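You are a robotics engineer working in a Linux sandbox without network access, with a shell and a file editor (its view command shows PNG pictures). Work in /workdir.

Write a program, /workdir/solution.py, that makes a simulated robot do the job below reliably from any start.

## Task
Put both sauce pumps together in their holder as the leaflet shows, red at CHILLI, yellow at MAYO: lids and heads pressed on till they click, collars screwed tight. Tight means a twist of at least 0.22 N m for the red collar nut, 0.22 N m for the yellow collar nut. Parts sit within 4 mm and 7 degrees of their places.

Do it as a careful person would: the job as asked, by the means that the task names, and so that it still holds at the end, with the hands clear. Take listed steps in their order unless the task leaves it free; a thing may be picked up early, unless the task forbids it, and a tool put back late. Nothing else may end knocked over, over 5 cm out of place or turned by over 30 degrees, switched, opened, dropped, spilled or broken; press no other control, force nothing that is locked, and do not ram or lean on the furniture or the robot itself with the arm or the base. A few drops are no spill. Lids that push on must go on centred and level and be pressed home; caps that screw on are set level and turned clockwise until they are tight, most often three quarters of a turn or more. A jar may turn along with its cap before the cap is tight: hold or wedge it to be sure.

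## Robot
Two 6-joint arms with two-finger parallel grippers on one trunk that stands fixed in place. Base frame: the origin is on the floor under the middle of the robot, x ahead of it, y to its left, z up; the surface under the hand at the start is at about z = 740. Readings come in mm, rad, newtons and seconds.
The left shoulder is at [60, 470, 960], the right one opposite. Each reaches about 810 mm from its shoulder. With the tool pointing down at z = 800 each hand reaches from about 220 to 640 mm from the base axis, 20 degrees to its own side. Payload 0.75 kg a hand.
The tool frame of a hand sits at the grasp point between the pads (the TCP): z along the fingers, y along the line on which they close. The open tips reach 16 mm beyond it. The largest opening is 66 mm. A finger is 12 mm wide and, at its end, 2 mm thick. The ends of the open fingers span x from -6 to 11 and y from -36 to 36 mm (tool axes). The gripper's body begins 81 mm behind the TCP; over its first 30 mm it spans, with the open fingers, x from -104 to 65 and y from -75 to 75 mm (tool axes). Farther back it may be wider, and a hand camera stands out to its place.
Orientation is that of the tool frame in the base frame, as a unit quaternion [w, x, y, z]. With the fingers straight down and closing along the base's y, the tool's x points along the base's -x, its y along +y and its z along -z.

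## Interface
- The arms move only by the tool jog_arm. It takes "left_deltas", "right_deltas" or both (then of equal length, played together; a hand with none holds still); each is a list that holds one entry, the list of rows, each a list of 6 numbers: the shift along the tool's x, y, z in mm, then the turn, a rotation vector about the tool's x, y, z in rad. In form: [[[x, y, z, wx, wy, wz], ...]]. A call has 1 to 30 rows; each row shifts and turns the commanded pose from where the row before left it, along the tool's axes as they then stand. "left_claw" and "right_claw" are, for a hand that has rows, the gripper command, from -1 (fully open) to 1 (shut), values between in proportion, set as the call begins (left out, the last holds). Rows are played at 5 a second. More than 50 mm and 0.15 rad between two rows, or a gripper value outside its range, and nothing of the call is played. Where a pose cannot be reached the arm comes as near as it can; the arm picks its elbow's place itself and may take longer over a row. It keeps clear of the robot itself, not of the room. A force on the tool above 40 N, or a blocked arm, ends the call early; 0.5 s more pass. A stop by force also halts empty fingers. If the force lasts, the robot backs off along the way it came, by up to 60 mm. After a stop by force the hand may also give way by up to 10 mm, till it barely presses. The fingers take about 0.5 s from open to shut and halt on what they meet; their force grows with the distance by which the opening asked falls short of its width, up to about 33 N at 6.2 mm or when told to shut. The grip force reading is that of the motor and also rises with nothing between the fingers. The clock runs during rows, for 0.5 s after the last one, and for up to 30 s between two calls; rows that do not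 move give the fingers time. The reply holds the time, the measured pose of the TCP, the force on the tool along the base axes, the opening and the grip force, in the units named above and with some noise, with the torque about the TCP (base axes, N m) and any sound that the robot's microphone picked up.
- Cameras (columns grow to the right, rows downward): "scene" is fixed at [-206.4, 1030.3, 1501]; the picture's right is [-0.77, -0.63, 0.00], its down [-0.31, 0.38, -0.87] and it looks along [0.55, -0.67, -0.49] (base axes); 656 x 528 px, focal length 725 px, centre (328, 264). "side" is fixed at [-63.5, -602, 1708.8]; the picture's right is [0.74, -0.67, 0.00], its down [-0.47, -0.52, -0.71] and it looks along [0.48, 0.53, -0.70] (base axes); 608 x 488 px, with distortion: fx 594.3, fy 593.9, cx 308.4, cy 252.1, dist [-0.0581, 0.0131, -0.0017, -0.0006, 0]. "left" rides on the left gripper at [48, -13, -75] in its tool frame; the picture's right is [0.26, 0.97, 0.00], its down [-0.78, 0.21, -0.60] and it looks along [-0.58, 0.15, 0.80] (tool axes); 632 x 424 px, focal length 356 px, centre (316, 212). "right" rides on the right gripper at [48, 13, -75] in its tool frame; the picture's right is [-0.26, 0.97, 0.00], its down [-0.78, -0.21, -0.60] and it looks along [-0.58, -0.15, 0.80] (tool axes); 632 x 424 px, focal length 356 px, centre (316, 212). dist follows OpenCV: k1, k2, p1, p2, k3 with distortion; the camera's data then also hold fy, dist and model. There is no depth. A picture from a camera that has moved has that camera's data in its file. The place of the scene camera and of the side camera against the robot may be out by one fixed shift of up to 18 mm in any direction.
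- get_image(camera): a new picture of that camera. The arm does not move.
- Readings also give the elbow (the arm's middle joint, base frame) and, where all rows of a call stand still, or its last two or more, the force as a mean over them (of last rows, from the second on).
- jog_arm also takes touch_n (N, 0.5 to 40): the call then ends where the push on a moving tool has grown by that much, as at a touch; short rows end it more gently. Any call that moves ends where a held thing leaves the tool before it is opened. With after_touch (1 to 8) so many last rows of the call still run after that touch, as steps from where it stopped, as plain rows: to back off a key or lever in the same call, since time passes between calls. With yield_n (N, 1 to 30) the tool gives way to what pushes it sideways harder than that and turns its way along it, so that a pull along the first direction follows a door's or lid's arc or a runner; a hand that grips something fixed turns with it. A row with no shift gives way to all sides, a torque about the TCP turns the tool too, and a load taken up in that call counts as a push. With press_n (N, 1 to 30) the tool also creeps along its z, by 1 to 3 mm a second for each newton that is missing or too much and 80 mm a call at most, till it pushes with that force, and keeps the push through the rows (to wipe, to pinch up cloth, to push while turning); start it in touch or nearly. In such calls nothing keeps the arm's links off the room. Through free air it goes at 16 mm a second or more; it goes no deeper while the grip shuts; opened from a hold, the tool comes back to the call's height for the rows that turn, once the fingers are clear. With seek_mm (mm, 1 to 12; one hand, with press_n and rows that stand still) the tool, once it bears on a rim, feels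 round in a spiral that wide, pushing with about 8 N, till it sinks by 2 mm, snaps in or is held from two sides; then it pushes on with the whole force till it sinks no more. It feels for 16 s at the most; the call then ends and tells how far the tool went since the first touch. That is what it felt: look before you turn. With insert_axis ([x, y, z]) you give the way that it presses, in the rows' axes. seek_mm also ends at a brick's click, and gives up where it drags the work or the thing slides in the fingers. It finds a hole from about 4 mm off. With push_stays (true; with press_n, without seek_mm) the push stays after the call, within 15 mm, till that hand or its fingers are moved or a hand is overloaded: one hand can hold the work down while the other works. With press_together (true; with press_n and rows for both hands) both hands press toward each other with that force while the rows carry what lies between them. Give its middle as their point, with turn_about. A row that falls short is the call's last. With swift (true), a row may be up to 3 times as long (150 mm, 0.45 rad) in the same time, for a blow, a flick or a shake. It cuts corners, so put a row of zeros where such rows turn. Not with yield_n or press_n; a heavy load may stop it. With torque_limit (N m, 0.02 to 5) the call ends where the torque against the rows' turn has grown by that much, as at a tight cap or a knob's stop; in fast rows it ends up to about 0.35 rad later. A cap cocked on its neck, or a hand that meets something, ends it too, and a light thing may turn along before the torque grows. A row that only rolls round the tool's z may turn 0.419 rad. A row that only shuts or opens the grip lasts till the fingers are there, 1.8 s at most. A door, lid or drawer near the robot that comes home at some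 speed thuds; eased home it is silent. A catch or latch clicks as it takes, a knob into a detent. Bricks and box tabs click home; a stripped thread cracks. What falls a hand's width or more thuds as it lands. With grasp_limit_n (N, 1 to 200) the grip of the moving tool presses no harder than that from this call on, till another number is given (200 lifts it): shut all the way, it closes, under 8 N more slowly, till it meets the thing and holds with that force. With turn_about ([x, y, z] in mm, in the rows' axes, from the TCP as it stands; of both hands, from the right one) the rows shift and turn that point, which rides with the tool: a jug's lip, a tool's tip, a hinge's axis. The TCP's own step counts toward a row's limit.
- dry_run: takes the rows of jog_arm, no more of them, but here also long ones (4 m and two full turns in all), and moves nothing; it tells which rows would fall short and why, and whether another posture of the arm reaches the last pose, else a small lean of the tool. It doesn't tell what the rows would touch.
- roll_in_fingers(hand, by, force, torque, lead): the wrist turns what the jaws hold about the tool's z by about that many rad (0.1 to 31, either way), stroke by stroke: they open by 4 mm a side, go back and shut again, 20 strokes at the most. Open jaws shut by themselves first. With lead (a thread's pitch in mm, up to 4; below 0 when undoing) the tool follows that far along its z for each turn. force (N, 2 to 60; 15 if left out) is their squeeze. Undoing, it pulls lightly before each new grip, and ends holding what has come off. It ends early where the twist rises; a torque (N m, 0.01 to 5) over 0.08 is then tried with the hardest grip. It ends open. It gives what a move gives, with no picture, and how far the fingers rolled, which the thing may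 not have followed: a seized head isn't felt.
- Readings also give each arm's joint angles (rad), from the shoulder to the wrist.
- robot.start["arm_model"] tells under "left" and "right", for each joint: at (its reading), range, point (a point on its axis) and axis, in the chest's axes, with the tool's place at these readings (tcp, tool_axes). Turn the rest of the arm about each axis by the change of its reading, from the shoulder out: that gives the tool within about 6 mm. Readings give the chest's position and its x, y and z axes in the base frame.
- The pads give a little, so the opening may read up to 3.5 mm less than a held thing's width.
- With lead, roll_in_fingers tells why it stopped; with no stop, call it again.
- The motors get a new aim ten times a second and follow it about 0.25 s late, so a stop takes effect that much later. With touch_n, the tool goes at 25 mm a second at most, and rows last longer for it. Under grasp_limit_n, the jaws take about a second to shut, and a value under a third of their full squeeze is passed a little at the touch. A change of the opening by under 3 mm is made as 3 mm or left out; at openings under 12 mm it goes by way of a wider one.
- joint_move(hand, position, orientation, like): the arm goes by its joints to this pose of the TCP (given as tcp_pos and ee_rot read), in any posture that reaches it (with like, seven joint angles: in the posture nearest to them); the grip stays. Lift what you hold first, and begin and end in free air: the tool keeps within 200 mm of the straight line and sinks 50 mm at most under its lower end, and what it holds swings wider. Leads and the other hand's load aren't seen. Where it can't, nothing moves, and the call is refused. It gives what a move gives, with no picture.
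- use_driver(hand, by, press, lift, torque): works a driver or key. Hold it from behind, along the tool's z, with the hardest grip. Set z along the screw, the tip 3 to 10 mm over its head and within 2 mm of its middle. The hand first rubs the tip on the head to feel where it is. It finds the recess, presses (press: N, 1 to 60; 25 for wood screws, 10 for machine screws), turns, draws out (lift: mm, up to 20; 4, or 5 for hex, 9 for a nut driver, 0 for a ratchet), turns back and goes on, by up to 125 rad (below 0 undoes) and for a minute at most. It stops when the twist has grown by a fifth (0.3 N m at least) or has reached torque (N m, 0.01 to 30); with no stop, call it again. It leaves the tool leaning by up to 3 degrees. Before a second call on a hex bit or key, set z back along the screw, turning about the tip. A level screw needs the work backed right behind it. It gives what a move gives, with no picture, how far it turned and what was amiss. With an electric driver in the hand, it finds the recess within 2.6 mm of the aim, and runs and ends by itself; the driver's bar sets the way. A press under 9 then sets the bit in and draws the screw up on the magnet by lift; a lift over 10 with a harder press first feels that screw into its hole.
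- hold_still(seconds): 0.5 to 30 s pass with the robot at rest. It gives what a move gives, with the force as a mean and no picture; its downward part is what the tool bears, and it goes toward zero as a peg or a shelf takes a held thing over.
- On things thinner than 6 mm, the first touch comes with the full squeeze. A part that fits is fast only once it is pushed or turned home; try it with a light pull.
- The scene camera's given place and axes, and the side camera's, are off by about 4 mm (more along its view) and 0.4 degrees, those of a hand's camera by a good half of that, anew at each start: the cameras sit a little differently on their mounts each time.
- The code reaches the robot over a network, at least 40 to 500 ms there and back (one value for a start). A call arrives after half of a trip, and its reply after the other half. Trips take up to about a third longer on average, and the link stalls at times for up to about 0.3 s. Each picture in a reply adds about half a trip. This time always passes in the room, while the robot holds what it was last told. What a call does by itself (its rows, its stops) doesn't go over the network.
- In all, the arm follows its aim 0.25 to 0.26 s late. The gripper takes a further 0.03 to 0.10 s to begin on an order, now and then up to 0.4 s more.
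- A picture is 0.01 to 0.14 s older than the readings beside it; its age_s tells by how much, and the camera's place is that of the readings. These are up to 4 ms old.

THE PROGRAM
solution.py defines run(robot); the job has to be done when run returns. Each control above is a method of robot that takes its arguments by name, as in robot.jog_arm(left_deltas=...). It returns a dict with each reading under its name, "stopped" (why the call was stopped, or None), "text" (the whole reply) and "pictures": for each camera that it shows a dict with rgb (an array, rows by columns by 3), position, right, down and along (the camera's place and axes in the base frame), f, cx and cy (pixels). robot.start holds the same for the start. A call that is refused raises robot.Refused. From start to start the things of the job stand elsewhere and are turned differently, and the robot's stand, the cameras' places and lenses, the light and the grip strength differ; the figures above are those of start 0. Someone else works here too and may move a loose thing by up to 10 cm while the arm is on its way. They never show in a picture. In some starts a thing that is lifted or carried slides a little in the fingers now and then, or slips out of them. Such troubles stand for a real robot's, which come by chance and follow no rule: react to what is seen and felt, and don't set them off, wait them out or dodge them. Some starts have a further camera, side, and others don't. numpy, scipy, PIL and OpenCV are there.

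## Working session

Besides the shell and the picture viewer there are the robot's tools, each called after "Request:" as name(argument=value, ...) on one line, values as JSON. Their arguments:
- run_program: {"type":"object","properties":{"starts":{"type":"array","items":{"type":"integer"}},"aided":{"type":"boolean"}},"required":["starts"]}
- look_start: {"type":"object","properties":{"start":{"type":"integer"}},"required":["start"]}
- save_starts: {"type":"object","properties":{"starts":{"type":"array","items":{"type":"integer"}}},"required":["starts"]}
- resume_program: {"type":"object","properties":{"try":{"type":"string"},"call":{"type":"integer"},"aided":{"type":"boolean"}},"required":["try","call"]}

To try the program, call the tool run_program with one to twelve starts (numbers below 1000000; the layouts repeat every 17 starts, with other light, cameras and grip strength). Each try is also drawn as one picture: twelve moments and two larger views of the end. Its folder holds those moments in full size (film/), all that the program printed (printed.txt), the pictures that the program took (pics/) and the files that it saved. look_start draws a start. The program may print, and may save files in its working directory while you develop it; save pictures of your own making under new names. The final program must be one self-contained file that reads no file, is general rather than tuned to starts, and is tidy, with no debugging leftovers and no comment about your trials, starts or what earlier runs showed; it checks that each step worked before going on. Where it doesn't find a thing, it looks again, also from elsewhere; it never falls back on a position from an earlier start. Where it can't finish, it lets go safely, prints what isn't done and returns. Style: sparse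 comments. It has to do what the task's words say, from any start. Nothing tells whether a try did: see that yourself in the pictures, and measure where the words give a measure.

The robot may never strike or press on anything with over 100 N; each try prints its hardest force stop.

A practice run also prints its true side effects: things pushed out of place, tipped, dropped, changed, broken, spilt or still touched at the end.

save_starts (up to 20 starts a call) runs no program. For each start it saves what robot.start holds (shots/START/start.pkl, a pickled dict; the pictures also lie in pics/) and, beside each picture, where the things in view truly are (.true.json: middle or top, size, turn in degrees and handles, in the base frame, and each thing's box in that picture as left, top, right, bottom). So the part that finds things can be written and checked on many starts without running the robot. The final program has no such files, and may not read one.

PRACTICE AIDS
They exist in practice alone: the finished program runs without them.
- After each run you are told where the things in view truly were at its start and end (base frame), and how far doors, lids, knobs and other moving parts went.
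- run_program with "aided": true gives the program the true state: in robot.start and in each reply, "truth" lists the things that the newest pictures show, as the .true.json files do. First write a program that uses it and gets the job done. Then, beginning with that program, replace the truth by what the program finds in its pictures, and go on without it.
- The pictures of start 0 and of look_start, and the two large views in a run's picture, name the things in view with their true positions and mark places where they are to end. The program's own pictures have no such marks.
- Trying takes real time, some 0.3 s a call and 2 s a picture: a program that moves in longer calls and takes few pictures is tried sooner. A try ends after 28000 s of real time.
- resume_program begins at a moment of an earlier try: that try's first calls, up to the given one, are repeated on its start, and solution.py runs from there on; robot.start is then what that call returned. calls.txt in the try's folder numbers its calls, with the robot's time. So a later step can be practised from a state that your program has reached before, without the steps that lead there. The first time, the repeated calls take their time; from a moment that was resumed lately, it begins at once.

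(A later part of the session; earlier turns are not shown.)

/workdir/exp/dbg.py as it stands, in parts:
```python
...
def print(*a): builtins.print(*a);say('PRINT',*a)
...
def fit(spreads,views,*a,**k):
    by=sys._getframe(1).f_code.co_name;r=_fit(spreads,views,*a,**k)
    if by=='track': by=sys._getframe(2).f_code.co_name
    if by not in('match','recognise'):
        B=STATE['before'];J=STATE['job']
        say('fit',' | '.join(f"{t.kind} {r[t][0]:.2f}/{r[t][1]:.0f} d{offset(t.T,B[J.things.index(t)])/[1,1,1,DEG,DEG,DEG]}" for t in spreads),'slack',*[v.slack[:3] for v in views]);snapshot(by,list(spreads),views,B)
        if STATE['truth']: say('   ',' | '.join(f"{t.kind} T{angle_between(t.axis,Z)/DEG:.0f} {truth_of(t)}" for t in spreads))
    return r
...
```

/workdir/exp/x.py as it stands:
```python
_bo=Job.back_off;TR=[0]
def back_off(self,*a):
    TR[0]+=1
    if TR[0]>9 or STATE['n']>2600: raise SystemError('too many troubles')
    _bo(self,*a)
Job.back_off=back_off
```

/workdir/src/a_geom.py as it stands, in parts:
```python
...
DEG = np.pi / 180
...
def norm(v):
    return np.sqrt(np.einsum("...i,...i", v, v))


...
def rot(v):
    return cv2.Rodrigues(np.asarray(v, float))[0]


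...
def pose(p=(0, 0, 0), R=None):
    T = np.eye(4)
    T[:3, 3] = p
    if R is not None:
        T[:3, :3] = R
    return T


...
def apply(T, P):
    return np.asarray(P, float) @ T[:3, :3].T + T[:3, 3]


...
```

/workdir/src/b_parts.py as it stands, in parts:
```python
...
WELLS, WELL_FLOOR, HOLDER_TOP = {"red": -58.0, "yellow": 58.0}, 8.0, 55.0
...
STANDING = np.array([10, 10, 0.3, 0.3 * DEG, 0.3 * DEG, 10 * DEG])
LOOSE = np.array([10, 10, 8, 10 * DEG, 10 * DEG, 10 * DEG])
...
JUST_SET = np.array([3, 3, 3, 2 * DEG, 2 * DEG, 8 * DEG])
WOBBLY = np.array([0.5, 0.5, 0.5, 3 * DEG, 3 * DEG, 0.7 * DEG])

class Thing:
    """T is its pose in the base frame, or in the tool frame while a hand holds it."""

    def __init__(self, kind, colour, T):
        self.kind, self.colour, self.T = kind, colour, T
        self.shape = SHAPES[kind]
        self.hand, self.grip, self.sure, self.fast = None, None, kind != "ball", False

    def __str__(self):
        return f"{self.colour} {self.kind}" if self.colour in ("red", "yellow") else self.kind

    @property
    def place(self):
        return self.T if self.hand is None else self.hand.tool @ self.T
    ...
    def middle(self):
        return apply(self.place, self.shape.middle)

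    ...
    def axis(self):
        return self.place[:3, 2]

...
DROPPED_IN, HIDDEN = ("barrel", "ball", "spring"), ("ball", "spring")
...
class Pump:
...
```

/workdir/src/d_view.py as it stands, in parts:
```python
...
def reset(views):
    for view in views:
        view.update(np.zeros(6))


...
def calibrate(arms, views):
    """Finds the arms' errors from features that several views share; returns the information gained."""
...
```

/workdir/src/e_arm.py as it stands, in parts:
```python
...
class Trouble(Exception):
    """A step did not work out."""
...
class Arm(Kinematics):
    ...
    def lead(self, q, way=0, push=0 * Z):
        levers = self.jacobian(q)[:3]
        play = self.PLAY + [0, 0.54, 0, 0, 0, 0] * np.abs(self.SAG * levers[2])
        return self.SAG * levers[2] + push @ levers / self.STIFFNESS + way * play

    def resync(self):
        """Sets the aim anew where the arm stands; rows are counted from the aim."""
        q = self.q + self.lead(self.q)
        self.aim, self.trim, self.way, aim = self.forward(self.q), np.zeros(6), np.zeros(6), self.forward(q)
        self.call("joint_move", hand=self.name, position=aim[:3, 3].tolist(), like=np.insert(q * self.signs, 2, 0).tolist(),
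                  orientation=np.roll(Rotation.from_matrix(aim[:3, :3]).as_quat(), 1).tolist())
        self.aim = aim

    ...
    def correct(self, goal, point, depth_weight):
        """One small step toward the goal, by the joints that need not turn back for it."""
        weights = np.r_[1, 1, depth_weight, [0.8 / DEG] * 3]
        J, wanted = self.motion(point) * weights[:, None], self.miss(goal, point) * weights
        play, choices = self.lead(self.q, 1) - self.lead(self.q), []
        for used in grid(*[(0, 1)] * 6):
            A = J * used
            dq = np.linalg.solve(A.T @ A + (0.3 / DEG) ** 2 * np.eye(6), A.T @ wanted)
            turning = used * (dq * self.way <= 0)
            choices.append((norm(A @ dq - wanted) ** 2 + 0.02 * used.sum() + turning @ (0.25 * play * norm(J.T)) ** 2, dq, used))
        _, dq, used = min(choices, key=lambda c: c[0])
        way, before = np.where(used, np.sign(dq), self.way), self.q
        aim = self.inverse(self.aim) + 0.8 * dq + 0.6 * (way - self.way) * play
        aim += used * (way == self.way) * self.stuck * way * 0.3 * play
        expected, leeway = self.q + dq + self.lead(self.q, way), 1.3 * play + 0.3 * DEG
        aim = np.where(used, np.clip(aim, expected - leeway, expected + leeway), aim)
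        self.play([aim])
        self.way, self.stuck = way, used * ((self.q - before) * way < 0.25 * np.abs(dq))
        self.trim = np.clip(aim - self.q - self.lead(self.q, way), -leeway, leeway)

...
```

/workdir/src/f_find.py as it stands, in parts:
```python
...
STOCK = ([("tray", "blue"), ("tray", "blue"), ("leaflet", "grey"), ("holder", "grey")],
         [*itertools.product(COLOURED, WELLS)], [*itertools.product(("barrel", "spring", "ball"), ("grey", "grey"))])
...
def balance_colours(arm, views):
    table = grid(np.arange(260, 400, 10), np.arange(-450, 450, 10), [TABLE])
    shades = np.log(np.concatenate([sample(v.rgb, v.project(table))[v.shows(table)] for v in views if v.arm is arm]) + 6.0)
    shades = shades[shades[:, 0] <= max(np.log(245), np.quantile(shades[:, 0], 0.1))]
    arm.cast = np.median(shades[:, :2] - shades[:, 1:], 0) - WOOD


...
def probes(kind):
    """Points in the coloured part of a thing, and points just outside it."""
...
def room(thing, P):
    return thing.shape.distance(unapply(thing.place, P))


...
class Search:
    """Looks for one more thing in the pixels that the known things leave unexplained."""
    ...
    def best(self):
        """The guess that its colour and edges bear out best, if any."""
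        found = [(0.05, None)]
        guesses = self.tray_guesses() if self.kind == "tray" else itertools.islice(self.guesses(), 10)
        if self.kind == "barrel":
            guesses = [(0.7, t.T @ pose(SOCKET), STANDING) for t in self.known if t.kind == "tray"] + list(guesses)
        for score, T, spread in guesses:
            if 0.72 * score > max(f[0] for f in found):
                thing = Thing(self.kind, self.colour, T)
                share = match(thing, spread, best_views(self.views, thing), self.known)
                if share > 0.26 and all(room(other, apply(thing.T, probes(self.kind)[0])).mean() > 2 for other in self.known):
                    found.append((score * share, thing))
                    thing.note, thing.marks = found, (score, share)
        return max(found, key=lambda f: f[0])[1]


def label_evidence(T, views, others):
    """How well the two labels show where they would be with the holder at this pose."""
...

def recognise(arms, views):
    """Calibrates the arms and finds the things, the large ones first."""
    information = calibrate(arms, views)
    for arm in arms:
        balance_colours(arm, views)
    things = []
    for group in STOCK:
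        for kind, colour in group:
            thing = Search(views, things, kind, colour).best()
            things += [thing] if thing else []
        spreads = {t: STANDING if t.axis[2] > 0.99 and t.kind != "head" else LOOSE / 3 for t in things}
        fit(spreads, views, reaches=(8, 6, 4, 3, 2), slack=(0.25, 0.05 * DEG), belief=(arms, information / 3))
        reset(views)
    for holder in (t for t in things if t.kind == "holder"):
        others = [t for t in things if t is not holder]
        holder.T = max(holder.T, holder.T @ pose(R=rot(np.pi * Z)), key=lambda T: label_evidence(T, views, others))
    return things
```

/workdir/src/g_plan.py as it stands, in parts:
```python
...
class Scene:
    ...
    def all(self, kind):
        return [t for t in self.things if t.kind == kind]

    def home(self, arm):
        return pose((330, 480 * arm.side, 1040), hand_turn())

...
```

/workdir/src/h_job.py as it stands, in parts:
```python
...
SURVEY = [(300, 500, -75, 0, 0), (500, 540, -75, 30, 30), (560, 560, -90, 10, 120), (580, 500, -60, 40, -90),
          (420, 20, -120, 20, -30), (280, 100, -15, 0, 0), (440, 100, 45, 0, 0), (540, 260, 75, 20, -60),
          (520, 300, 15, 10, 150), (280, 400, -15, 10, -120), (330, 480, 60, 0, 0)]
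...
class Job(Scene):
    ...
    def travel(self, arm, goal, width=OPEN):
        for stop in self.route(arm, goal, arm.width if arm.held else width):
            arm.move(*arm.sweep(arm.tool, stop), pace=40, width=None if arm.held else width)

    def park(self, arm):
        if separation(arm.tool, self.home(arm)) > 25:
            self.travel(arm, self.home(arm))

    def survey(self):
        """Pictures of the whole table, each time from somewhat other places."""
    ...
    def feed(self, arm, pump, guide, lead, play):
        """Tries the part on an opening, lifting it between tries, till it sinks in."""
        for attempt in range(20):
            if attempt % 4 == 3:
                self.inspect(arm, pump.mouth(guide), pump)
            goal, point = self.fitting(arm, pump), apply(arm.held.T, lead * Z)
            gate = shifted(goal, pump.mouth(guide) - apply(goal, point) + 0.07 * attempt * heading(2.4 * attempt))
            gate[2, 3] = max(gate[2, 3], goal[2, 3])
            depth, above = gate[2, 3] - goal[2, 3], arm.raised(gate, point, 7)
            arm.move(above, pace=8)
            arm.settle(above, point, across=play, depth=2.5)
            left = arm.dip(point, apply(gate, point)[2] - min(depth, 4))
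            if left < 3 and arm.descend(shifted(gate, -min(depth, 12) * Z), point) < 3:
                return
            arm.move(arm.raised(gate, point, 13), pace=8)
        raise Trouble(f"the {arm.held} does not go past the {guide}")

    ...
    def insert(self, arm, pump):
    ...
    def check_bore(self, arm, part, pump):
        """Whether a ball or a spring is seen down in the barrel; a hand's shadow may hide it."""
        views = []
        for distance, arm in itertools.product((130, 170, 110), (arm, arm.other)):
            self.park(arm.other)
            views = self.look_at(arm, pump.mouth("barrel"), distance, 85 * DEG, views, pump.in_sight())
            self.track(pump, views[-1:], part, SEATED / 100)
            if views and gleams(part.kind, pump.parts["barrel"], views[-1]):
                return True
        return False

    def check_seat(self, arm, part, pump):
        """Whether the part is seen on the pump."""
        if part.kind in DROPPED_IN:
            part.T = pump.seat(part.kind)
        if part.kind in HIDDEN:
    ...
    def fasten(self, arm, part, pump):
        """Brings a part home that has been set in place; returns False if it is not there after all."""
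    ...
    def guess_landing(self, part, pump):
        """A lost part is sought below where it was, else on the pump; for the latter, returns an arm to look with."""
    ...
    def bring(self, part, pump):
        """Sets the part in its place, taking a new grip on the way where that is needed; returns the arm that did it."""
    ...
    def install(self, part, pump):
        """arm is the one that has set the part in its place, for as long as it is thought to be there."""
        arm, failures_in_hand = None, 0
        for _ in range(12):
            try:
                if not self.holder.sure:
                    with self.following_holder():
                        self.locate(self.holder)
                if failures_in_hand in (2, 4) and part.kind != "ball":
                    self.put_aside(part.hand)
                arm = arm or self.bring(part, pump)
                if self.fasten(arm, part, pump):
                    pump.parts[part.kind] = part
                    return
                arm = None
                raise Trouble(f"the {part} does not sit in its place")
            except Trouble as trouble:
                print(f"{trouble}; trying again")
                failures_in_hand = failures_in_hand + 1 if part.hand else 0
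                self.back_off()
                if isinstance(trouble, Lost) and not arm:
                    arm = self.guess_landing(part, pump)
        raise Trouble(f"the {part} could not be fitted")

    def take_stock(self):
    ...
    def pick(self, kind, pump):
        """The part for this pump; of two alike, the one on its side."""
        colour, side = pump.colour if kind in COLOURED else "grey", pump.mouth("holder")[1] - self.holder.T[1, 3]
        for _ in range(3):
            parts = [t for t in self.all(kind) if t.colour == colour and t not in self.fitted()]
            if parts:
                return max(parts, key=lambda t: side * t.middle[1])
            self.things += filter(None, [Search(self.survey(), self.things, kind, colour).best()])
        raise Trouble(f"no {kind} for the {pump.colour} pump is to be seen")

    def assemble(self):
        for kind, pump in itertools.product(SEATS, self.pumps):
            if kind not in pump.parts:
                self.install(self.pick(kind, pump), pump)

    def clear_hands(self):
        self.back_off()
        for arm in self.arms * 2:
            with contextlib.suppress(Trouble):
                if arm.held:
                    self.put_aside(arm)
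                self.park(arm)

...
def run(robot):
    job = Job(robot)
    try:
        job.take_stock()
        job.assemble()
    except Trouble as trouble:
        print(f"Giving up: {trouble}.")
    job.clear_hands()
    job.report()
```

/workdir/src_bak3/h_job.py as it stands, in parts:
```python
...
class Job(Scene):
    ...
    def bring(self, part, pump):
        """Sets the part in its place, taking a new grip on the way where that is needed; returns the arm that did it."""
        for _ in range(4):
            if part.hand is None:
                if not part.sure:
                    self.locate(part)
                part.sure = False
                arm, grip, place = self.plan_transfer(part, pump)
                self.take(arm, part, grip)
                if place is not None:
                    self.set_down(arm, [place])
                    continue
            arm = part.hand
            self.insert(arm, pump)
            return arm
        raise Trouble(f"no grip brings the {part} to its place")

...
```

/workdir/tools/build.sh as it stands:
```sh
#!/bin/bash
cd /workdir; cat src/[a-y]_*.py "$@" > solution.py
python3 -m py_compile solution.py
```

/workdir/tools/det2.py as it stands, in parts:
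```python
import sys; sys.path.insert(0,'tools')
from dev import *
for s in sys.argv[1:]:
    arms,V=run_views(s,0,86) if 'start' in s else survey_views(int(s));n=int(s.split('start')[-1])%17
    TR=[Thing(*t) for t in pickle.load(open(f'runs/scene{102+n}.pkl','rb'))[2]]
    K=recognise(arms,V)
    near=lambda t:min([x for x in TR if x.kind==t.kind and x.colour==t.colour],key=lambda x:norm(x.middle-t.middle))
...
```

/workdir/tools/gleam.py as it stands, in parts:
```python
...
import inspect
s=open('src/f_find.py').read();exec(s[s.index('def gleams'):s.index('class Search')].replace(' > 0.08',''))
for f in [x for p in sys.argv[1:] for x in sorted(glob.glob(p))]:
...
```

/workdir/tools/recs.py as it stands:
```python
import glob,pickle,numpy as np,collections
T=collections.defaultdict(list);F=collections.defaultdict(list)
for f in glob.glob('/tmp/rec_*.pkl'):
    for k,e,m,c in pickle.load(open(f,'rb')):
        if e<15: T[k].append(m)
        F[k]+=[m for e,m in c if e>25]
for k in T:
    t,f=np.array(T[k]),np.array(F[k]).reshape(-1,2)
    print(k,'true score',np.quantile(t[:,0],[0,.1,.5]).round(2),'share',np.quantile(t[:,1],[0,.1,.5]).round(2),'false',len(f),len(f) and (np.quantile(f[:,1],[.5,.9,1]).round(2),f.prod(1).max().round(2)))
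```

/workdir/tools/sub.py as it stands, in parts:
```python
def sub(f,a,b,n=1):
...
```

```bash
cd /workdir && python3 - <<'E'
import sys; sys.path.insert(0,'tools')
from sub import sub
sub('src/b_parts.py','3 * DEG, 3 * DEG, 0.7 * DEG])','5 * DEG, 5 * DEG, 0.7 * DEG])')
sub('src/b_parts.py','''    """T is its pose in the base frame, or in the tool frame while a hand holds it."""
''','''    """T is its pose in the base frame, or in the tool frame while a hand holds it.

    setter is the arm that has set it on its pump, for as long as it is thought to be there.
    """
''')
sub('src/b_parts.py','''        self.hand, self.grip, self.sure, self.fast = None, None, kind != "ball", False
''','''        self.hand = self.grip = self.setter = None
        self.sure, self.fast = kind != "ball", False
''')
sub('src/h_job.py','''            self.travel(arm, self.home(arm))
''','''            self.travel(arm, self.home(arm))
            arm.resync()
''')
sub('src/h_job.py','0.07 * attempt * heading','0.45 * np.sqrt(attempt) * heading')
sub('src/h_job.py','''        """arm is the one that has set the part in its place, for as long as it is thought to be there."""
        arm, failures_in_hand = None, 0
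        for _ in range(12):''','''        failures_in_hand = 0
        for _ in range(6):''')
sub('src/h_job.py','''                arm = arm or self.bring(part, pump)
                if self.fasten(arm, part, pump):
                    pump.parts[part.kind] = part
                    return
                arm = None
''','''                part.setter = part.setter or self.bring(part, pump)
                if self.fasten(part.setter, part, pump):
                    pump.parts[part.kind] = part
                    return
                part.setter = None
''')
sub('src/h_job.py','''and not arm:
                    arm = self.guess_landing(part, pump)''','''and not part.setter:
                    part.setter = self.guess_landing(part, pump)''')
sub('src/h_job.py','''        views = []
        for arm in self.arms:
            arm.resync()
        for _ in range(3):
            views = views[-len(SURVEY) * 2:] + self.survey()
            self.things = recognise(self.arms, views)
            if len(self.things) == sum(map(len, STOCK)):
                break
        if not self.all("holder"):
            raise Trouble("the holder is nowhere to be seen")
        self.holder = self.all("holder")[0]
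        self.pumps = [Pump(colour, self.holder) for colour in WELLS]
''','''        """Finds all things afresh, but for what has been built so far."""
        views, built = [], [t for t in self.things if t.setter]
        for arm in self.arms:
            arm.resync()
        for _ in range(3):
            views = views[-len(SURVEY) * 2:] + self.survey()
            self.things = recognise(self.arms, views, built and [self.holder, *built])
            if len(self.things) == sum(map(len, STOCK)):
                break
        if not self.all("holder"):
            raise Trouble("the holder is nowhere to be seen")
        if not built:
            self.holder = self.all("holder")[0]
            self.pumps = [Pump(colour, self.holder) for colour in WELLS]
''')
sub('src/h_job.py','''    try:
        job.take_stock()
        job.assemble()
    except Trouble as trouble:
        print(f"Giving up: {trouble}.")
    job.clear_hands()
''','''    for _ in range(4):
        try:
            job.take_stock()
            job.assemble()
            break
        except Trouble as trouble:
            print(f"Stuck: {trouble}.")
        finally:
            job.clear_hands()
''')
sub('src/f_find.py','''def recognise(arms, views):
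    """Calibrates the arms and finds the things, the large ones first."""
    information = calibrate(arms, views)
    for arm in arms:
        balance_colours(arm, views)
    things = []
    for group in STOCK:
        for kind, colour in group:
            thing = Search(views, things, kind, colour).best()
            things += [thing] if thing else []
        spreads = {t: STANDING if t.axis[2] > 0.99 and t.kind != "head" else LOOSE / 3 for t in things}
        fit(spreads, views, reaches=(8, 6, 4, 3, 2), slack=(0.25, 0.05 * DEG), belief=(arms, information / 3))
        reset(views)
    for holder in (t for t in things if t.kind == "holder"):
        others = [t for t in things if t is not holder]
        holder.T = max(holder.T, holder.T @ pose(R=rot(np.pi * Z)), key=lambda T: label_evidence(T, views, others))
    return things
''','''def recognise(arms, views, known):
    """Adds the things that are not yet known, the large ones first; where none is known, calibrates the arms too."""
    things, belief = [], None
    if not known:
        belief = arms, calibrate(arms, views) / 3
        for arm in {v.arm for v in views}:
            balance_colours(arm, views)
    for group in STOCK:
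        missing = collections.Counter(group) - collections.Counter((t.kind, t.colour) for t in known)
        for kind, colour in missing.elements():
            things += filter(None, [Search(views, known + things, kind, colour).best()])
        spreads = {t: STANDING if t.axis[2] > 0.99 and t.kind != "head" else LOOSE / 3 for t in things}
        fit(spreads, views, known, (8, 6, 4, 3, 2), slack=(0.25, 0.05 * DEG), belief=belief)
        reset(views)
    for holder in (t for t in things if t.kind == "holder"):
        others = [t for t in things if t is not holder]
        holder.T = max(holder.T, holder.T @ pose(R=rot(np.pi * Z)), key=lambda T: label_evidence(T, views, others))
    return known + things
''')
sub('tools/det2.py','recognise(arms,V)','recognise(arms,V,[])')
sub('src/e_arm.py','''        play, choices = self.lead(self.q, 1) - self.lead(self.q), []
''','''        play, choices = self.lead(self.q, 1) - self.lead(self.q), []
        leeway = 1.3 * play + 0.3 * DEG
''')
sub('src/e_arm.py','''            turning = used * (dq * self.way <= 0)
            choices.append((norm(A @ dq - wanted) ** 2''','''            turning, spent = used * (dq * self.way <= 0), self.stuck * np.sign(dq) * self.trim > 0.95 * leeway
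            choices.append((norm(A @ (dq * ~spent) - wanted) ** 2''')
sub('src/e_arm.py','''        expected, leeway = self.q + dq + self.lead(self.q, way), 1.3 * play + 0.3 * DEG
''','''        expected = self.q + dq + self.lead(self.q, way)
''')
E
cat tools/mock.py; tools/build.sh exp/dbg.py exp/x.py; (python3 tools/det2.py 102 103 104 105 106 107 108 109 110 044_start204 044_start205 044_start206 037_start3 > /tmp/d1.txt 2>&1 & python3 tools/det2.py 111 112 113 114 115 116 117 118 044_start208 044_start209 044_start210 037_start11 037_start12 > /tmp/d2.txt 2>&1; wait); cat /tmp/d1.txt /tmp/d2.txt; python3 tools/recs.py
```

```text
# control-flow smoke test of solution.py: ideal joints, stubbed vision.  mock.py SCENE [trouble probability] [seed]
import sys,os,pickle,random
os.makedirs('/tmp/mock',exist_ok=True);os.chdir('/tmp/mock')
src=open('/workdir/solution.py').read();main,mark,rest=src.partition('# ======== debugging only')
exec(compile(main,'/workdir/solution.py','exec'))
st=pickle.load(open('/workdir/shots/2/start.pkl','rb'));e,c,TT=pickle.load(open(f'/workdir/runs/scene{sys.argv[1]}.pkl','rb'))
PT=float(sys.argv[2]) if len(sys.argv)>2 else 0;random.seed(int(sys.argv[3]) if len(sys.argv)>3 else 0)
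ARMS={};JOB=[];N=[0,0]
_ai=Arm.__init__
def ai(s,*a): _ai(s,*a);ARMS[s.name]=s;s.gw=0;s.push=0*Z
Arm.__init__=ai
_fo=Arm.follow
def fo(s,path,push=0*Z,**k): s.push=push;_fo(s,path,push,**k)
Arm.follow=fo
_sh=Job.shut
def sh(s,arm,grip): arm.gw=grip.width;_sh(s,arm,grip)
Job.shut=sh
def recognise(arms,views):
    for a,x,y in zip(arms,e,c): a.errors,a.cast=x,y
    return [Thing(k,col,T@pose(7*Z*(k=='ball'))) for k,col,T in TT]
def keep(f,things_of,result):
    def g(*a,**k):
        ts=things_of(a);T=[t.T for t in ts]
        if random.random()<.03: f(*a,**k)
        for t,x in zip(ts,T): t.T=x
        return result(ts)
    return g
align=keep(align,lambda a:a[0],lambda ts:None);fit=keep(fit,lambda a:list(a[0]),lambda ts:dict.fromkeys(ts,(.1 if random.random()<3*PT else .7,100)));match=keep(match,lambda a:[a[0]],lambda ts:.1 if random.random()<5*PT else .7)
for n in ('gleams',):
    if n in globals(): globals()[n]=keep(globals()[n],lambda a:[],lambda ts:random.random()>20*PT)
class Robot:
    start=st
    class Refused(Exception): pass
    def reply(s,name,k):
        a=ARMS[name];N[0]+=1;aim=a.inverse(a.aim);mid=aim-a.lead(aim,0,a.push);pl=a.lead(aim,1)-a.lead(aim);q=np.clip(a.q,mid-pl,mid+pl);w=a.width
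        if name+'_claw' in k:
            w=(1-k[name+'_claw'])*33
            if w==0: w=a.gw
            a.gw=0
        bad=random.random()<PT and 'hand' not in k
        if a.held and random.random()<PT: w=0
        return {'time':N[0],'stopped':'force' if bad else None,'text':'heard: a click' if -a.push[2]>14 and random.random()<.3 else 'time',name+'_joint angles':np.insert(q*a.signs,2,0),name+'_tcp_pos':a.forward(q)[:3,3],
            name+'_gripper_width':w,name+'_force':[0,0,0],name+'_torque':[0,0,.5*(45<w<52)]}
    def jog_arm(s,**k): return s.reply('left' if 'left_deltas' in k else 'right',k)
    def joint_move(s,**k): return s.reply(k['hand'],k)
    def dry_run(s,**k): N[0]+=1;return {'text':'every row is in reach'}
    def get_image(s,camera):
        N[1]+=1;a=ARMS[camera];T=a.forward(a.q)@a.mount
        return {'pictures':{camera:dict(st['pictures'][camera],position=T[:3,3],right=T[:3,0],down=T[:3,1],along=T[:3,2])}}
exec(compile('\n'*main.count('\n')+mark+rest,'/workdir/solution.py','exec'))
if 'TR' in globals(): TR[0]=-999
run(Robot());print('calls',N)
102 20 -0.0 
103 20 0.0 
104 20 0.0 ball!!:128mm 0.61x0.41
105 20 0.0 
106 20 0.0 
107 20 0.0 
108 20 0.0 leaflet:0mm 0.34x0.56
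109 20 -0.0 spring:1mm 0.43x0.42
110 20 -0.0 
044_start204 20 0.0 
044_start205 20 0.0 
044_start206 20 0.0 spring:2mm 0.42x0.30 ball!!:129mm 0.59x0.41
037_start3 20 0.0 
111 20 0.0 
112 20 -0.0 
113 20 0.0 
114 20 -0.0 spring:0mm 0.39x0.50
115 20 0.0 leaflet:1mm 0.43x0.45
116 20 -0.0 
117 20 0.0 
118 20 -0.0 spring:3mm 0.49x0.39
044_start208 20 0.0 
044_start209 20 0.0 leaflet:1mm 0.36x0.53 ball!!:15mm 0.51x0.48
044_start210 20 0.0 
037_start11 20 0.0 spring:2mm 0.45x0.40
037_start12 20 -0.0 
tray true score [1. 1. 1.] share [0.38 0.49 0.57] false 0 0
leaflet true score [0.34 0.37 0.42] share [0.45 0.54 0.65] false 18 (array([0.39, 0.47, 0.5 ]), np.float64(0.17))
holder true score [0.74 0.77 0.82] share [0.52 0.62 0.75] false 0 0
jar true score [0.42 0.44 0.53] share [0.48 0.68 0.8 ] false 0 0
lid true score [0.43 0.51 0.57] share [0.4  0.51 0.66] false 1 (array([0.29, 0.29, 0.29]), np.float64(0.15))
nut true score [0.29 0.39 0.57] share [0.56 0.7  0.8 ] false 0 0
head true score [0.41 0.56 0.65] share [0.38 0.55 0.68] false 152 (array([0.44, 0.49, 0.56]), np.float64(0.37))
plunger true score [0.33 0.39 0.64] share [0.57 0.66 0.71] false 0 0
barrel true score [0.44 0.57 0.67] share [0.6  0.65 0.78] false 0 0
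spring true score [0.39 0.43 0.54] share [0.3 0.4 0.5] false 4 (array([0.36, 0.39, 0.39]), np.float64(0.1))
ball true score [0.5  0.54 0.59] share [0.39 0.48 0.62] false 19 (array([0.31, 0.41, 0.41]), np.float64(0.25))
```

```bash
cd /workdir && python3 - <<'E'
import sys; sys.path.insert(0,'tools')
from sub import sub
sub('src/f_find.py','''                if share > 0.26 and all(room(other, apply(thing.T, probes(self.kind)[0])).mean() > 2 for other in self.known):''',
'''                free = all(room(other, apply(thing.T, probes(self.kind)[0])).mean() > 2 for other in self.known)
                if free and share > (0.15 if self.kind in HIDDEN else 0.26):''')
sub('src/h_job.py','[t for t in self.things if t.setter]','[t for t in self.things if t.setter or t.hand]')
sub('src/h_job.py','key=lambda t: side * t.middle[1])','key=lambda t: (bool(t.setter or t.hand), side * t.middle[1]))')
sub('tools/mock.py','''def recognise(arms,views):
''','''def recognise(arms,views,known):
    if known: return JOB[0].things
''')
sub('tools/mock.py','''_sh=Job.shut
''','''_ji=Job.__init__
def ji(s,r): _ji(s,r);JOB.append(s)
Job.__init__=ji
_sh=Job.shut
''')
E
tools/build.sh exp/dbg.py exp/x.py; python3 tools/mock.py 106 | tail -4 & python3 tools/mock.py 114 0.02 3 | sort | uniq -c | sort -rn | cut -c1-120| head -30; wait
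```

```text
The red pump is assembled.
The yellow pump is assembled.
calls [1284, 176]
     12 force; trying again
      5 the holder is no longer where it was; trying again
      2 the right hand has no room there; trying again
      1 the yellow nut slipped out of the fingers; trying again
      1 the yellow lid is no longer where it was; trying again
      1 the yellow head is no longer where it was; trying again
      1 the barrel slipped out of the fingers; trying again
      1 calls [1786, 281]
      1 The yellow pump is assembled.
      1 The red pump is assembled.
      1 Stuck: the yellow nut could not be fitted.
```

Request:
run_program(starts=[205,208,209,207,211,212], aided=true)

```text
start 205: the program ran to its end; ended at 3878 s after 2150 calls; force stops 0; side effects: none; picture: runs/045_start205/film.png
truly, at the start (base frame, mm): twin pump holder middle [502.0, -10.0, 767.0], turned 89.0 degrees; red banded jar middle [661.0, 421.0, 803.0], turned -90.0 degrees; pump barrel middle [567.0, 460.0, 765.0], turned 117.0 degrees; valve ball middle [385.0, 311.0, 747.0], turned -54.0 degrees; return spring middle [566.0, 295.0, 772.0], turned -90.0 degrees; red plunger middle [540.0, -334.0, 786.0], turned 64.0 degrees; yellow banded jar middle [661.0, -269.0, 803.0], turned -90.0 degrees; pump barrel middle [566.0, -255.0, 812.0], turned -90.0 degrees; valve ball middle [404.0, -298.0, 747.0], turned 128.0 degrees; return spring middle [538.0, -385.0, 772.0], turned -145.0 degrees; yellow plunger middle [511.0, 372.0, 786.0], turned -62.0 degrees; red jar lid middle [678.0, -384.0, 763.0], turned -109.0 degrees; red collar nut middle [466.0, 433.0, 759.0], turned -90.0 degrees; red spout head middle [378.0, 234.0, 753.0], turned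 -84.0 degrees; yellow jar lid middle [652.0, 314.0, 762.0], turned 100.0 degrees; yellow collar nut middle [492.0, -252.0, 759.0], turned 65.0 degrees
truly, at the end (base frame, mm): twin pump holder middle [502.0, -10.0, 767.0], turned 89.0 degrees; red banded jar middle [503.0, -67.0, 803.0], turned -172.0 degrees; pump barrel middle [503.0, 47.0, 823.0], turned -107.0 degrees; valve ball middle [503.0, 47.0, 829.0], turned -168.0 degrees; return spring middle [504.0, 47.0, 848.0], turned 132.0 degrees; red plunger middle [502.0, -66.0, 910.0], turned -78.0 degrees; yellow banded jar middle [503.0, 47.0, 803.0], turned -128.0 degrees; pump barrel middle [502.0, -66.0, 823.0], turned 64.0 degrees; return spring middle [502.0, -66.0, 848.0], turned 19.0 degrees; yellow plunger middle [503.0, 47.0, 910.0], turned -57.0 degrees; red jar lid middle [503.0, -67.0, 865.0], turned 80.0 degrees; red collar nut middle [503.0, -67.0, 881.0], turned 64.0 degrees; red spout head middle [522.0, -67.0, 950.0], turned 89.0 degrees; yellow jar lid middle [503.0, 47.0, 865.0], turned 25.0 degrees; yellow collar nut middle [503.0, 47.0, 881.0], turned 92.0 degrees; yellow spout head middle [522.0, 47.0, 951.0], turned 89.0 degrees
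the barrel slipped out of the fingers; trying again
the red nut does not go home; trying again
The red pump is assembled.
The yellow pump is assembled.

start 208: the program ran to its end; ended at 3110 s after 2185 calls; force stops 0; side effects: none; picture: runs/045_start208/film.png
truly, at the start (base frame, mm): twin pump holder middle [500.0, 100.0, 767.0], turned -80.0 degrees; red banded jar middle [661.0, 471.0, 803.0], turned -90.0 degrees; pump barrel middle [553.0, 463.0, 763.0], turned 47.0 degrees; valve ball middle [431.0, 391.0, 755.0], turned -55.0 degrees; return spring middle [594.0, 494.0, 772.0], turned 8.0 degrees; red plunger middle [593.0, -452.0, 749.0], turned -26.0 degrees; yellow banded jar middle [661.0, -219.0, 803.0], turned -90.0 degrees; pump barrel middle [559.0, -179.0, 765.0], turned -65.0 degrees; valve ball middle [373.0, -294.0, 747.0], turned -60.0 degrees; return spring middle [588.0, -319.0, 772.0], turned 17.0 degrees; yellow plunger middle [521.0, 376.0, 786.0], turned -54.0 degrees; red jar lid middle [661.0, -331.0, 762.0], turned -90.0 degrees; red collar nut middle [466.0, 483.0, 759.0], turned -90.0 degrees; red spout head middle [450.0, 289.0, 757.0], turned -158.0 degrees; yellow jar lid middle [661.0, 359.0, 762.0], turned -90.0 degrees; yellow collar nut middle [356.0, -196.0, 751.0], turned -99.0 degrees
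truly, at the end (base frame, mm): twin pump holder middle [500.0, 100.0, 767.0], turned -80.0 degrees; red banded jar middle [491.0, 156.0, 803.0], turned 37.0 degrees; pump barrel middle [490.0, 156.0, 823.0], turned 176.0 degrees; valve ball middle [490.0, 156.0, 829.0], turned 103.0 degrees; return spring middle [490.0, 156.0, 848.0], turned 113.0 degrees; red plunger middle [491.0, 156.0, 910.0], turned 25.0 degrees; yellow banded jar middle [511.0, 44.0, 803.0], turned -117.0 degrees; pump barrel middle [511.0, 44.0, 823.0], turned 100.0 degrees; valve ball middle [511.0, 44.0, 829.0], turned 74.0 degrees; return spring middle [510.0, 45.0, 848.0], turned 41.0 degrees; yellow plunger middle [511.0, 44.0, 910.0], turned 156.0 degrees; red jar lid middle [491.0, 156.0, 865.0], turned 148.0 degrees; red collar nut middle [491.0, 156.0, 881.0], turned 9.0 degrees; red spout head middle [472.0, 152.0, 950.0], turned -80.0 degrees; yellow jar lid middle [511.0, 44.0, 865.0], turned -173.0 degrees; yellow collar nut middle [511.0, 44.0, 881.0], turned -65.0 degrees
the yellow head is no longer where it was; trying again
the yellow head is no longer where it was; trying again
The red pump is assembled.
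The yellow pump is assembled.

start 209: the program ran to its end; ended at 2074 s after 1431 calls; force stops 0; side effects: sp tray left is still touched; picture: runs/045_start209/film.png
truly, at the start (base frame, mm): twin pump holder middle [495.0, -77.0, 767.0], turned -83.0 degrees; red banded jar middle [661.0, 321.0, 803.0], turned -90.0 degrees; pump barrel middle [559.0, 362.0, 763.0], turned 86.0 degrees; valve ball middle [434.0, 110.0, 747.0], turned -81.0 degrees; return spring middle [545.0, 216.0, 772.0], turned -138.0 degrees; red plunger middle [566.0, -425.0, 786.0], turned -90.0 degrees; yellow banded jar middle [661.0, -369.0, 803.0], turned -90.0 degrees; pump barrel middle [535.0, -335.0, 767.0], turned 148.0 degrees; valve ball middle [396.0, -404.0, 747.0], turned -71.0 degrees; return spring middle [566.0, -495.0, 772.0], turned -90.0 degrees; yellow plunger middle [515.0, 280.0, 786.0], turned 89.0 degrees; red jar lid middle [661.0, -481.0, 762.0], turned -90.0 degrees; red collar nut middle [466.0, 333.0, 759.0], turned -90.0 degrees; red spout head middle [349.0, 328.0, 753.0], turned -96.0 degrees; yellow jar lid middle [661.0, 209.0, 762.0], turned -90.0 degrees; yellow collar nut middle [498.0, -495.0, 759.0], turned 100.0 degrees
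truly, at the end (base frame, mm): twin pump holder middle [495.0, -77.0, 767.0], turned -83.0 degrees; red banded jar middle [488.0, -18.0, 803.0], turned -139.0 degrees; pump barrel middle [488.0, -19.0, 823.0], turned 100.0 degrees; return spring middle [488.0, -19.0, 848.0], turned 128.0 degrees; red plunger middle [488.0, -19.0, 910.0], turned -121.0 degrees; yellow banded jar middle [501.0, -137.0, 803.0], turned -93.0 degrees; pump barrel middle [501.0, -137.0, 823.0], turned 129.0 degrees; yellow plunger middle [495.0, 440.0, 757.0], turned 140.0 degrees; red jar lid middle [488.0, -18.0, 865.0], turned -20.0 degrees; red collar nut middle [401.0, 448.0, 759.0], turned -73.0 degrees; red spout head middle [342.0, 326.0, 753.0], turned -87.0 degrees; yellow jar lid middle [501.0, -137.0, 865.0], turned -158.0 degrees; yellow collar nut middle [498.0, -495.0, 759.0], turned 100.0 degrees; yellow spout head middle [348.0, -529.0, 753.0], turned 4.0 degrees; draining tray middle [514.0, 415.0, 766.0], turned -73.0 degrees; draining tray middle [566.0, -425.0, 766.0], turned -90.0 degrees
the yellow jar is no longer where it was; trying again
the yellow lid is no longer where it was; trying again
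the barrel is no longer where it was; trying again
the barrel is no longer where it was; trying again
the barrel sticks on its way down; trying again
the spring is no longer where it was; trying again
the yellow plunger is no longer where it was; trying again
the left arm does not get to its goal; trying again
the left arm does not get to its goal; trying again
the left arm does not get to its goal; trying again
CRASH SystemError('too many troubles')

start 207: the program ran to its end; ended at 2853 s after 1891 calls; force stops 0; side effects: none; picture: runs/045_start207/film.png
truly, at the start (base frame, mm): twin pump holder middle [489.0, -72.0, 767.0], turned 18.0 degrees; red banded jar middle [711.0, 421.0, 803.0], turned -90.0 degrees; pump barrel middle [593.0, 461.0, 772.0], turned -168.0 degrees; valve ball middle [533.0, 213.0, 747.0], turned -150.0 degrees; return spring middle [637.0, 281.0, 772.0], turned -173.0 degrees; red plunger middle [616.0, -325.0, 786.0], turned -90.0 degrees; yellow banded jar middle [711.0, -269.0, 803.0], turned -90.0 degrees; pump barrel middle [616.0, -255.0, 812.0], turned -90.0 degrees; valve ball middle [464.0, -316.0, 764.0], turned 62.0 degrees; return spring middle [605.0, -473.0, 750.0], turned 177.0 degrees; yellow plunger middle [579.0, 327.0, 786.0], turned 168.0 degrees; red jar lid middle [711.0, -381.0, 762.0], turned -90.0 degrees; red collar nut middle [516.0, 433.0, 759.0], turned -90.0 degrees; red spout head middle [433.0, 228.0, 753.0], turned 57.0 degrees; yellow jar lid middle [711.0, 309.0, 762.0], turned -90.0 degrees; yellow collar nut middle [550.0, -284.0, 759.0], turned -12.0 degrees
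truly, at the end (base frame, mm): twin pump holder middle [489.0, -72.0, 767.0], turned 18.0 degrees; red banded jar middle [433.0, -92.0, 803.0], turned 51.0 degrees; pump barrel middle [542.0, -56.0, 823.0], turned 4.0 degrees; valve ball middle [542.0, -56.0, 829.0], turned -15.0 degrees; return spring middle [542.0, -55.0, 848.0], turned 117.0 degrees; red plunger middle [433.0, -92.0, 910.0], turned 73.0 degrees; yellow banded jar middle [543.0, -57.0, 803.0], turned -149.0 degrees; pump barrel middle [433.0, -92.0, 823.0], turned 54.0 degrees; return spring middle [433.0, -93.0, 848.0], turned 22.0 degrees; yellow plunger middle [542.0, -56.0, 910.0], turned 81.0 degrees; red jar lid middle [433.0, -92.0, 865.0], turned 55.0 degrees; red collar nut middle [433.0, -92.0, 881.0], turned 73.0 degrees; red spout head middle [439.0, -111.0, 950.0], turned 17.0 degrees; yellow jar lid middle [543.0, -57.0, 865.0], turned -168.0 degrees; yellow collar nut middle [543.0, -57.0, 881.0], turned -125.0 degrees; yellow spout head middle [548.0, -76.0, 949.0], turned 16.0 degrees
the red jar is no longer where it was; trying again
The red pump is assembled.
The yellow pump is assembled.

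start 211: the program ran to its end; ended at 2249 s after 1397 calls; force stops 0; side effects: none; picture: runs/045_start211/film.png
truly, at the start (base frame, mm): twin pump holder middle [481.0, -85.0, 767.0], turned 107.0 degrees; red banded jar middle [661.0, 406.0, 803.0], turned -88.0 degrees; pump barrel middle [565.0, 417.0, 812.0], turned -88.0 degrees; valve ball middle [505.0, 169.0, 747.0], turned 136.0 degrees; return spring middle [588.0, 280.0, 772.0], turned 112.0 degrees; red plunger middle [563.0, -377.0, 786.0], turned -90.0 degrees; yellow banded jar middle [659.0, -322.0, 803.0], turned -90.0 degrees; pump barrel middle [511.0, -498.0, 773.0], turned 163.0 degrees; valve ball middle [446.0, -354.0, 755.0], turned 138.0 degrees; return spring middle [563.0, -447.0, 772.0], turned -90.0 degrees; yellow plunger middle [532.0, 313.0, 786.0], turned 121.0 degrees; red jar lid middle [641.0, -444.0, 762.0], turned -179.0 degrees; red collar nut middle [466.0, 412.0, 759.0], turned -88.0 degrees; red spout head middle [424.0, 149.0, 753.0], turned -40.0 degrees; yellow jar lid middle [665.0, 294.0, 762.0], turned -88.0 degrees; yellow collar nut middle [481.0, -292.0, 759.0], turned 131.0 degrees
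truly, at the end (base frame, mm): twin pump holder middle [481.0, -85.0, 767.0], turned 107.0 degrees; red banded jar middle [498.0, -140.0, 803.0], turned -159.0 degrees; pump barrel middle [565.0, 417.0, 812.0], turned -88.0 degrees; valve ball middle [505.0, 169.0, 747.0], turned 136.0 degrees; return spring middle [588.0, 280.0, 772.0], turned 112.0 degrees; red plunger middle [563.0, -377.0, 786.0], turned -90.0 degrees; yellow banded jar middle [639.0, -361.0, 809.0], turned -93.0 degrees; pump barrel middle [514.0, -499.0, 773.0], turned 162.0 degrees; valve ball middle [446.0, -354.0, 755.0], turned 138.0 degrees; return spring middle [563.0, -447.0, 772.0], turned -90.0 degrees; yellow plunger middle [532.0, 313.0, 786.0], turned 121.0 degrees; red jar lid middle [641.0, -445.0, 762.0], turned -179.0 degrees; red collar nut middle [466.0, 412.0, 759.0], turned -88.0 degrees; red spout head middle [424.0, 149.0, 753.0], turned -40.0 degrees; yellow jar lid middle [665.0, 294.0, 762.0], turned -88.0 degrees; yellow collar nut middle [481.0, -292.0, 759.0], turned 131.0 degrees
the yellow jar slipped out of the fingers; trying again
the yellow jar is nowhere to be seen; trying again
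the yellow jar does not sit in its place; trying again
the yellow jar is nowhere to be seen; trying again
the yellow jar does not sit in its place; trying again
the yellow jar is nowhere to be seen; trying again
Stuck: the yellow jar could not be fitted.
the yellow jar does not sit in its place; trying again
the yellow jar is nowhere to be seen; trying again
the yellow jar does not sit in its place; trying again
CRASH SystemError('too many troubles')

start 212: the program ran to its end; ended at 3473 s after 2055 calls; force stops 0; side effects: none; picture: runs/045_start212/film.png
truly, at the start (base frame, mm): twin pump holder middle [465.0, 78.0, 767.0], turned 116.0 degrees; red banded jar middle [711.0, 421.0, 803.0], turned -90.0 degrees; pump barrel middle [596.0, 457.0, 768.0], turned 154.0 degrees; valve ball middle [445.0, 244.0, 747.0], turned 92.0 degrees; return spring middle [616.0, 295.0, 772.0], turned -90.0 degrees; red plunger middle [616.0, -325.0, 786.0], turned -90.0 degrees; yellow banded jar middle [711.0, -269.0, 803.0], turned -90.0 degrees; pump barrel middle [561.0, -197.0, 762.0], turned 102.0 degrees; valve ball middle [552.0, -238.0, 755.0], turned 140.0 degrees; return spring middle [616.0, -395.0, 772.0], turned -90.0 degrees; yellow plunger middle [635.0, 337.0, 786.0], turned -103.0 degrees; red jar lid middle [711.0, -381.0, 762.0], turned -90.0 degrees; red collar nut middle [491.0, 442.0, 759.0], turned 87.0 degrees; red spout head middle [556.0, 346.0, 761.0], turned 154.0 degrees; yellow jar lid middle [711.0, 309.0, 762.0], turned -90.0 degrees; yellow collar nut middle [360.0, -251.0, 751.0], turned 23.0 degrees
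truly, at the end (base frame, mm): twin pump holder middle [466.0, 78.0, 767.0], turned 116.0 degrees; red banded jar middle [493.0, 28.0, 803.0], turned 172.0 degrees; pump barrel middle [441.0, 131.0, 823.0], turned 28.0 degrees; return spring middle [441.0, 131.0, 848.0], turned 176.0 degrees; red plunger middle [493.0, 27.0, 910.0], turned -71.0 degrees; yellow banded jar middle [441.0, 131.0, 803.0], turned 175.0 degrees; pump barrel middle [493.0, 27.0, 823.0], turned 149.0 degrees; valve ball middle [493.0, 27.0, 829.0], turned 34.0 degrees; return spring middle [493.0, 28.0, 848.0], turned -179.0 degrees; yellow plunger middle [441.0, 130.0, 910.0], turned 166.0 degrees; red jar lid middle [493.0, 28.0, 865.0], turned -126.0 degrees; red collar nut middle [493.0, 28.0, 881.0], turned -75.0 degrees; red spout head middle [511.0, 35.0, 950.0], turned 115.0 degrees; yellow jar lid middle [441.0, 131.0, 865.0], turned -131.0 degrees; yellow collar nut middle [441.0, 131.0, 881.0], turned -61.0 degrees; yellow spout head middle [459.0, 139.0, 950.0], turned 117.0 degrees
the barrel sticks on its way down; trying again
The red pump is assembled.
The yellow pump is assembled.
```

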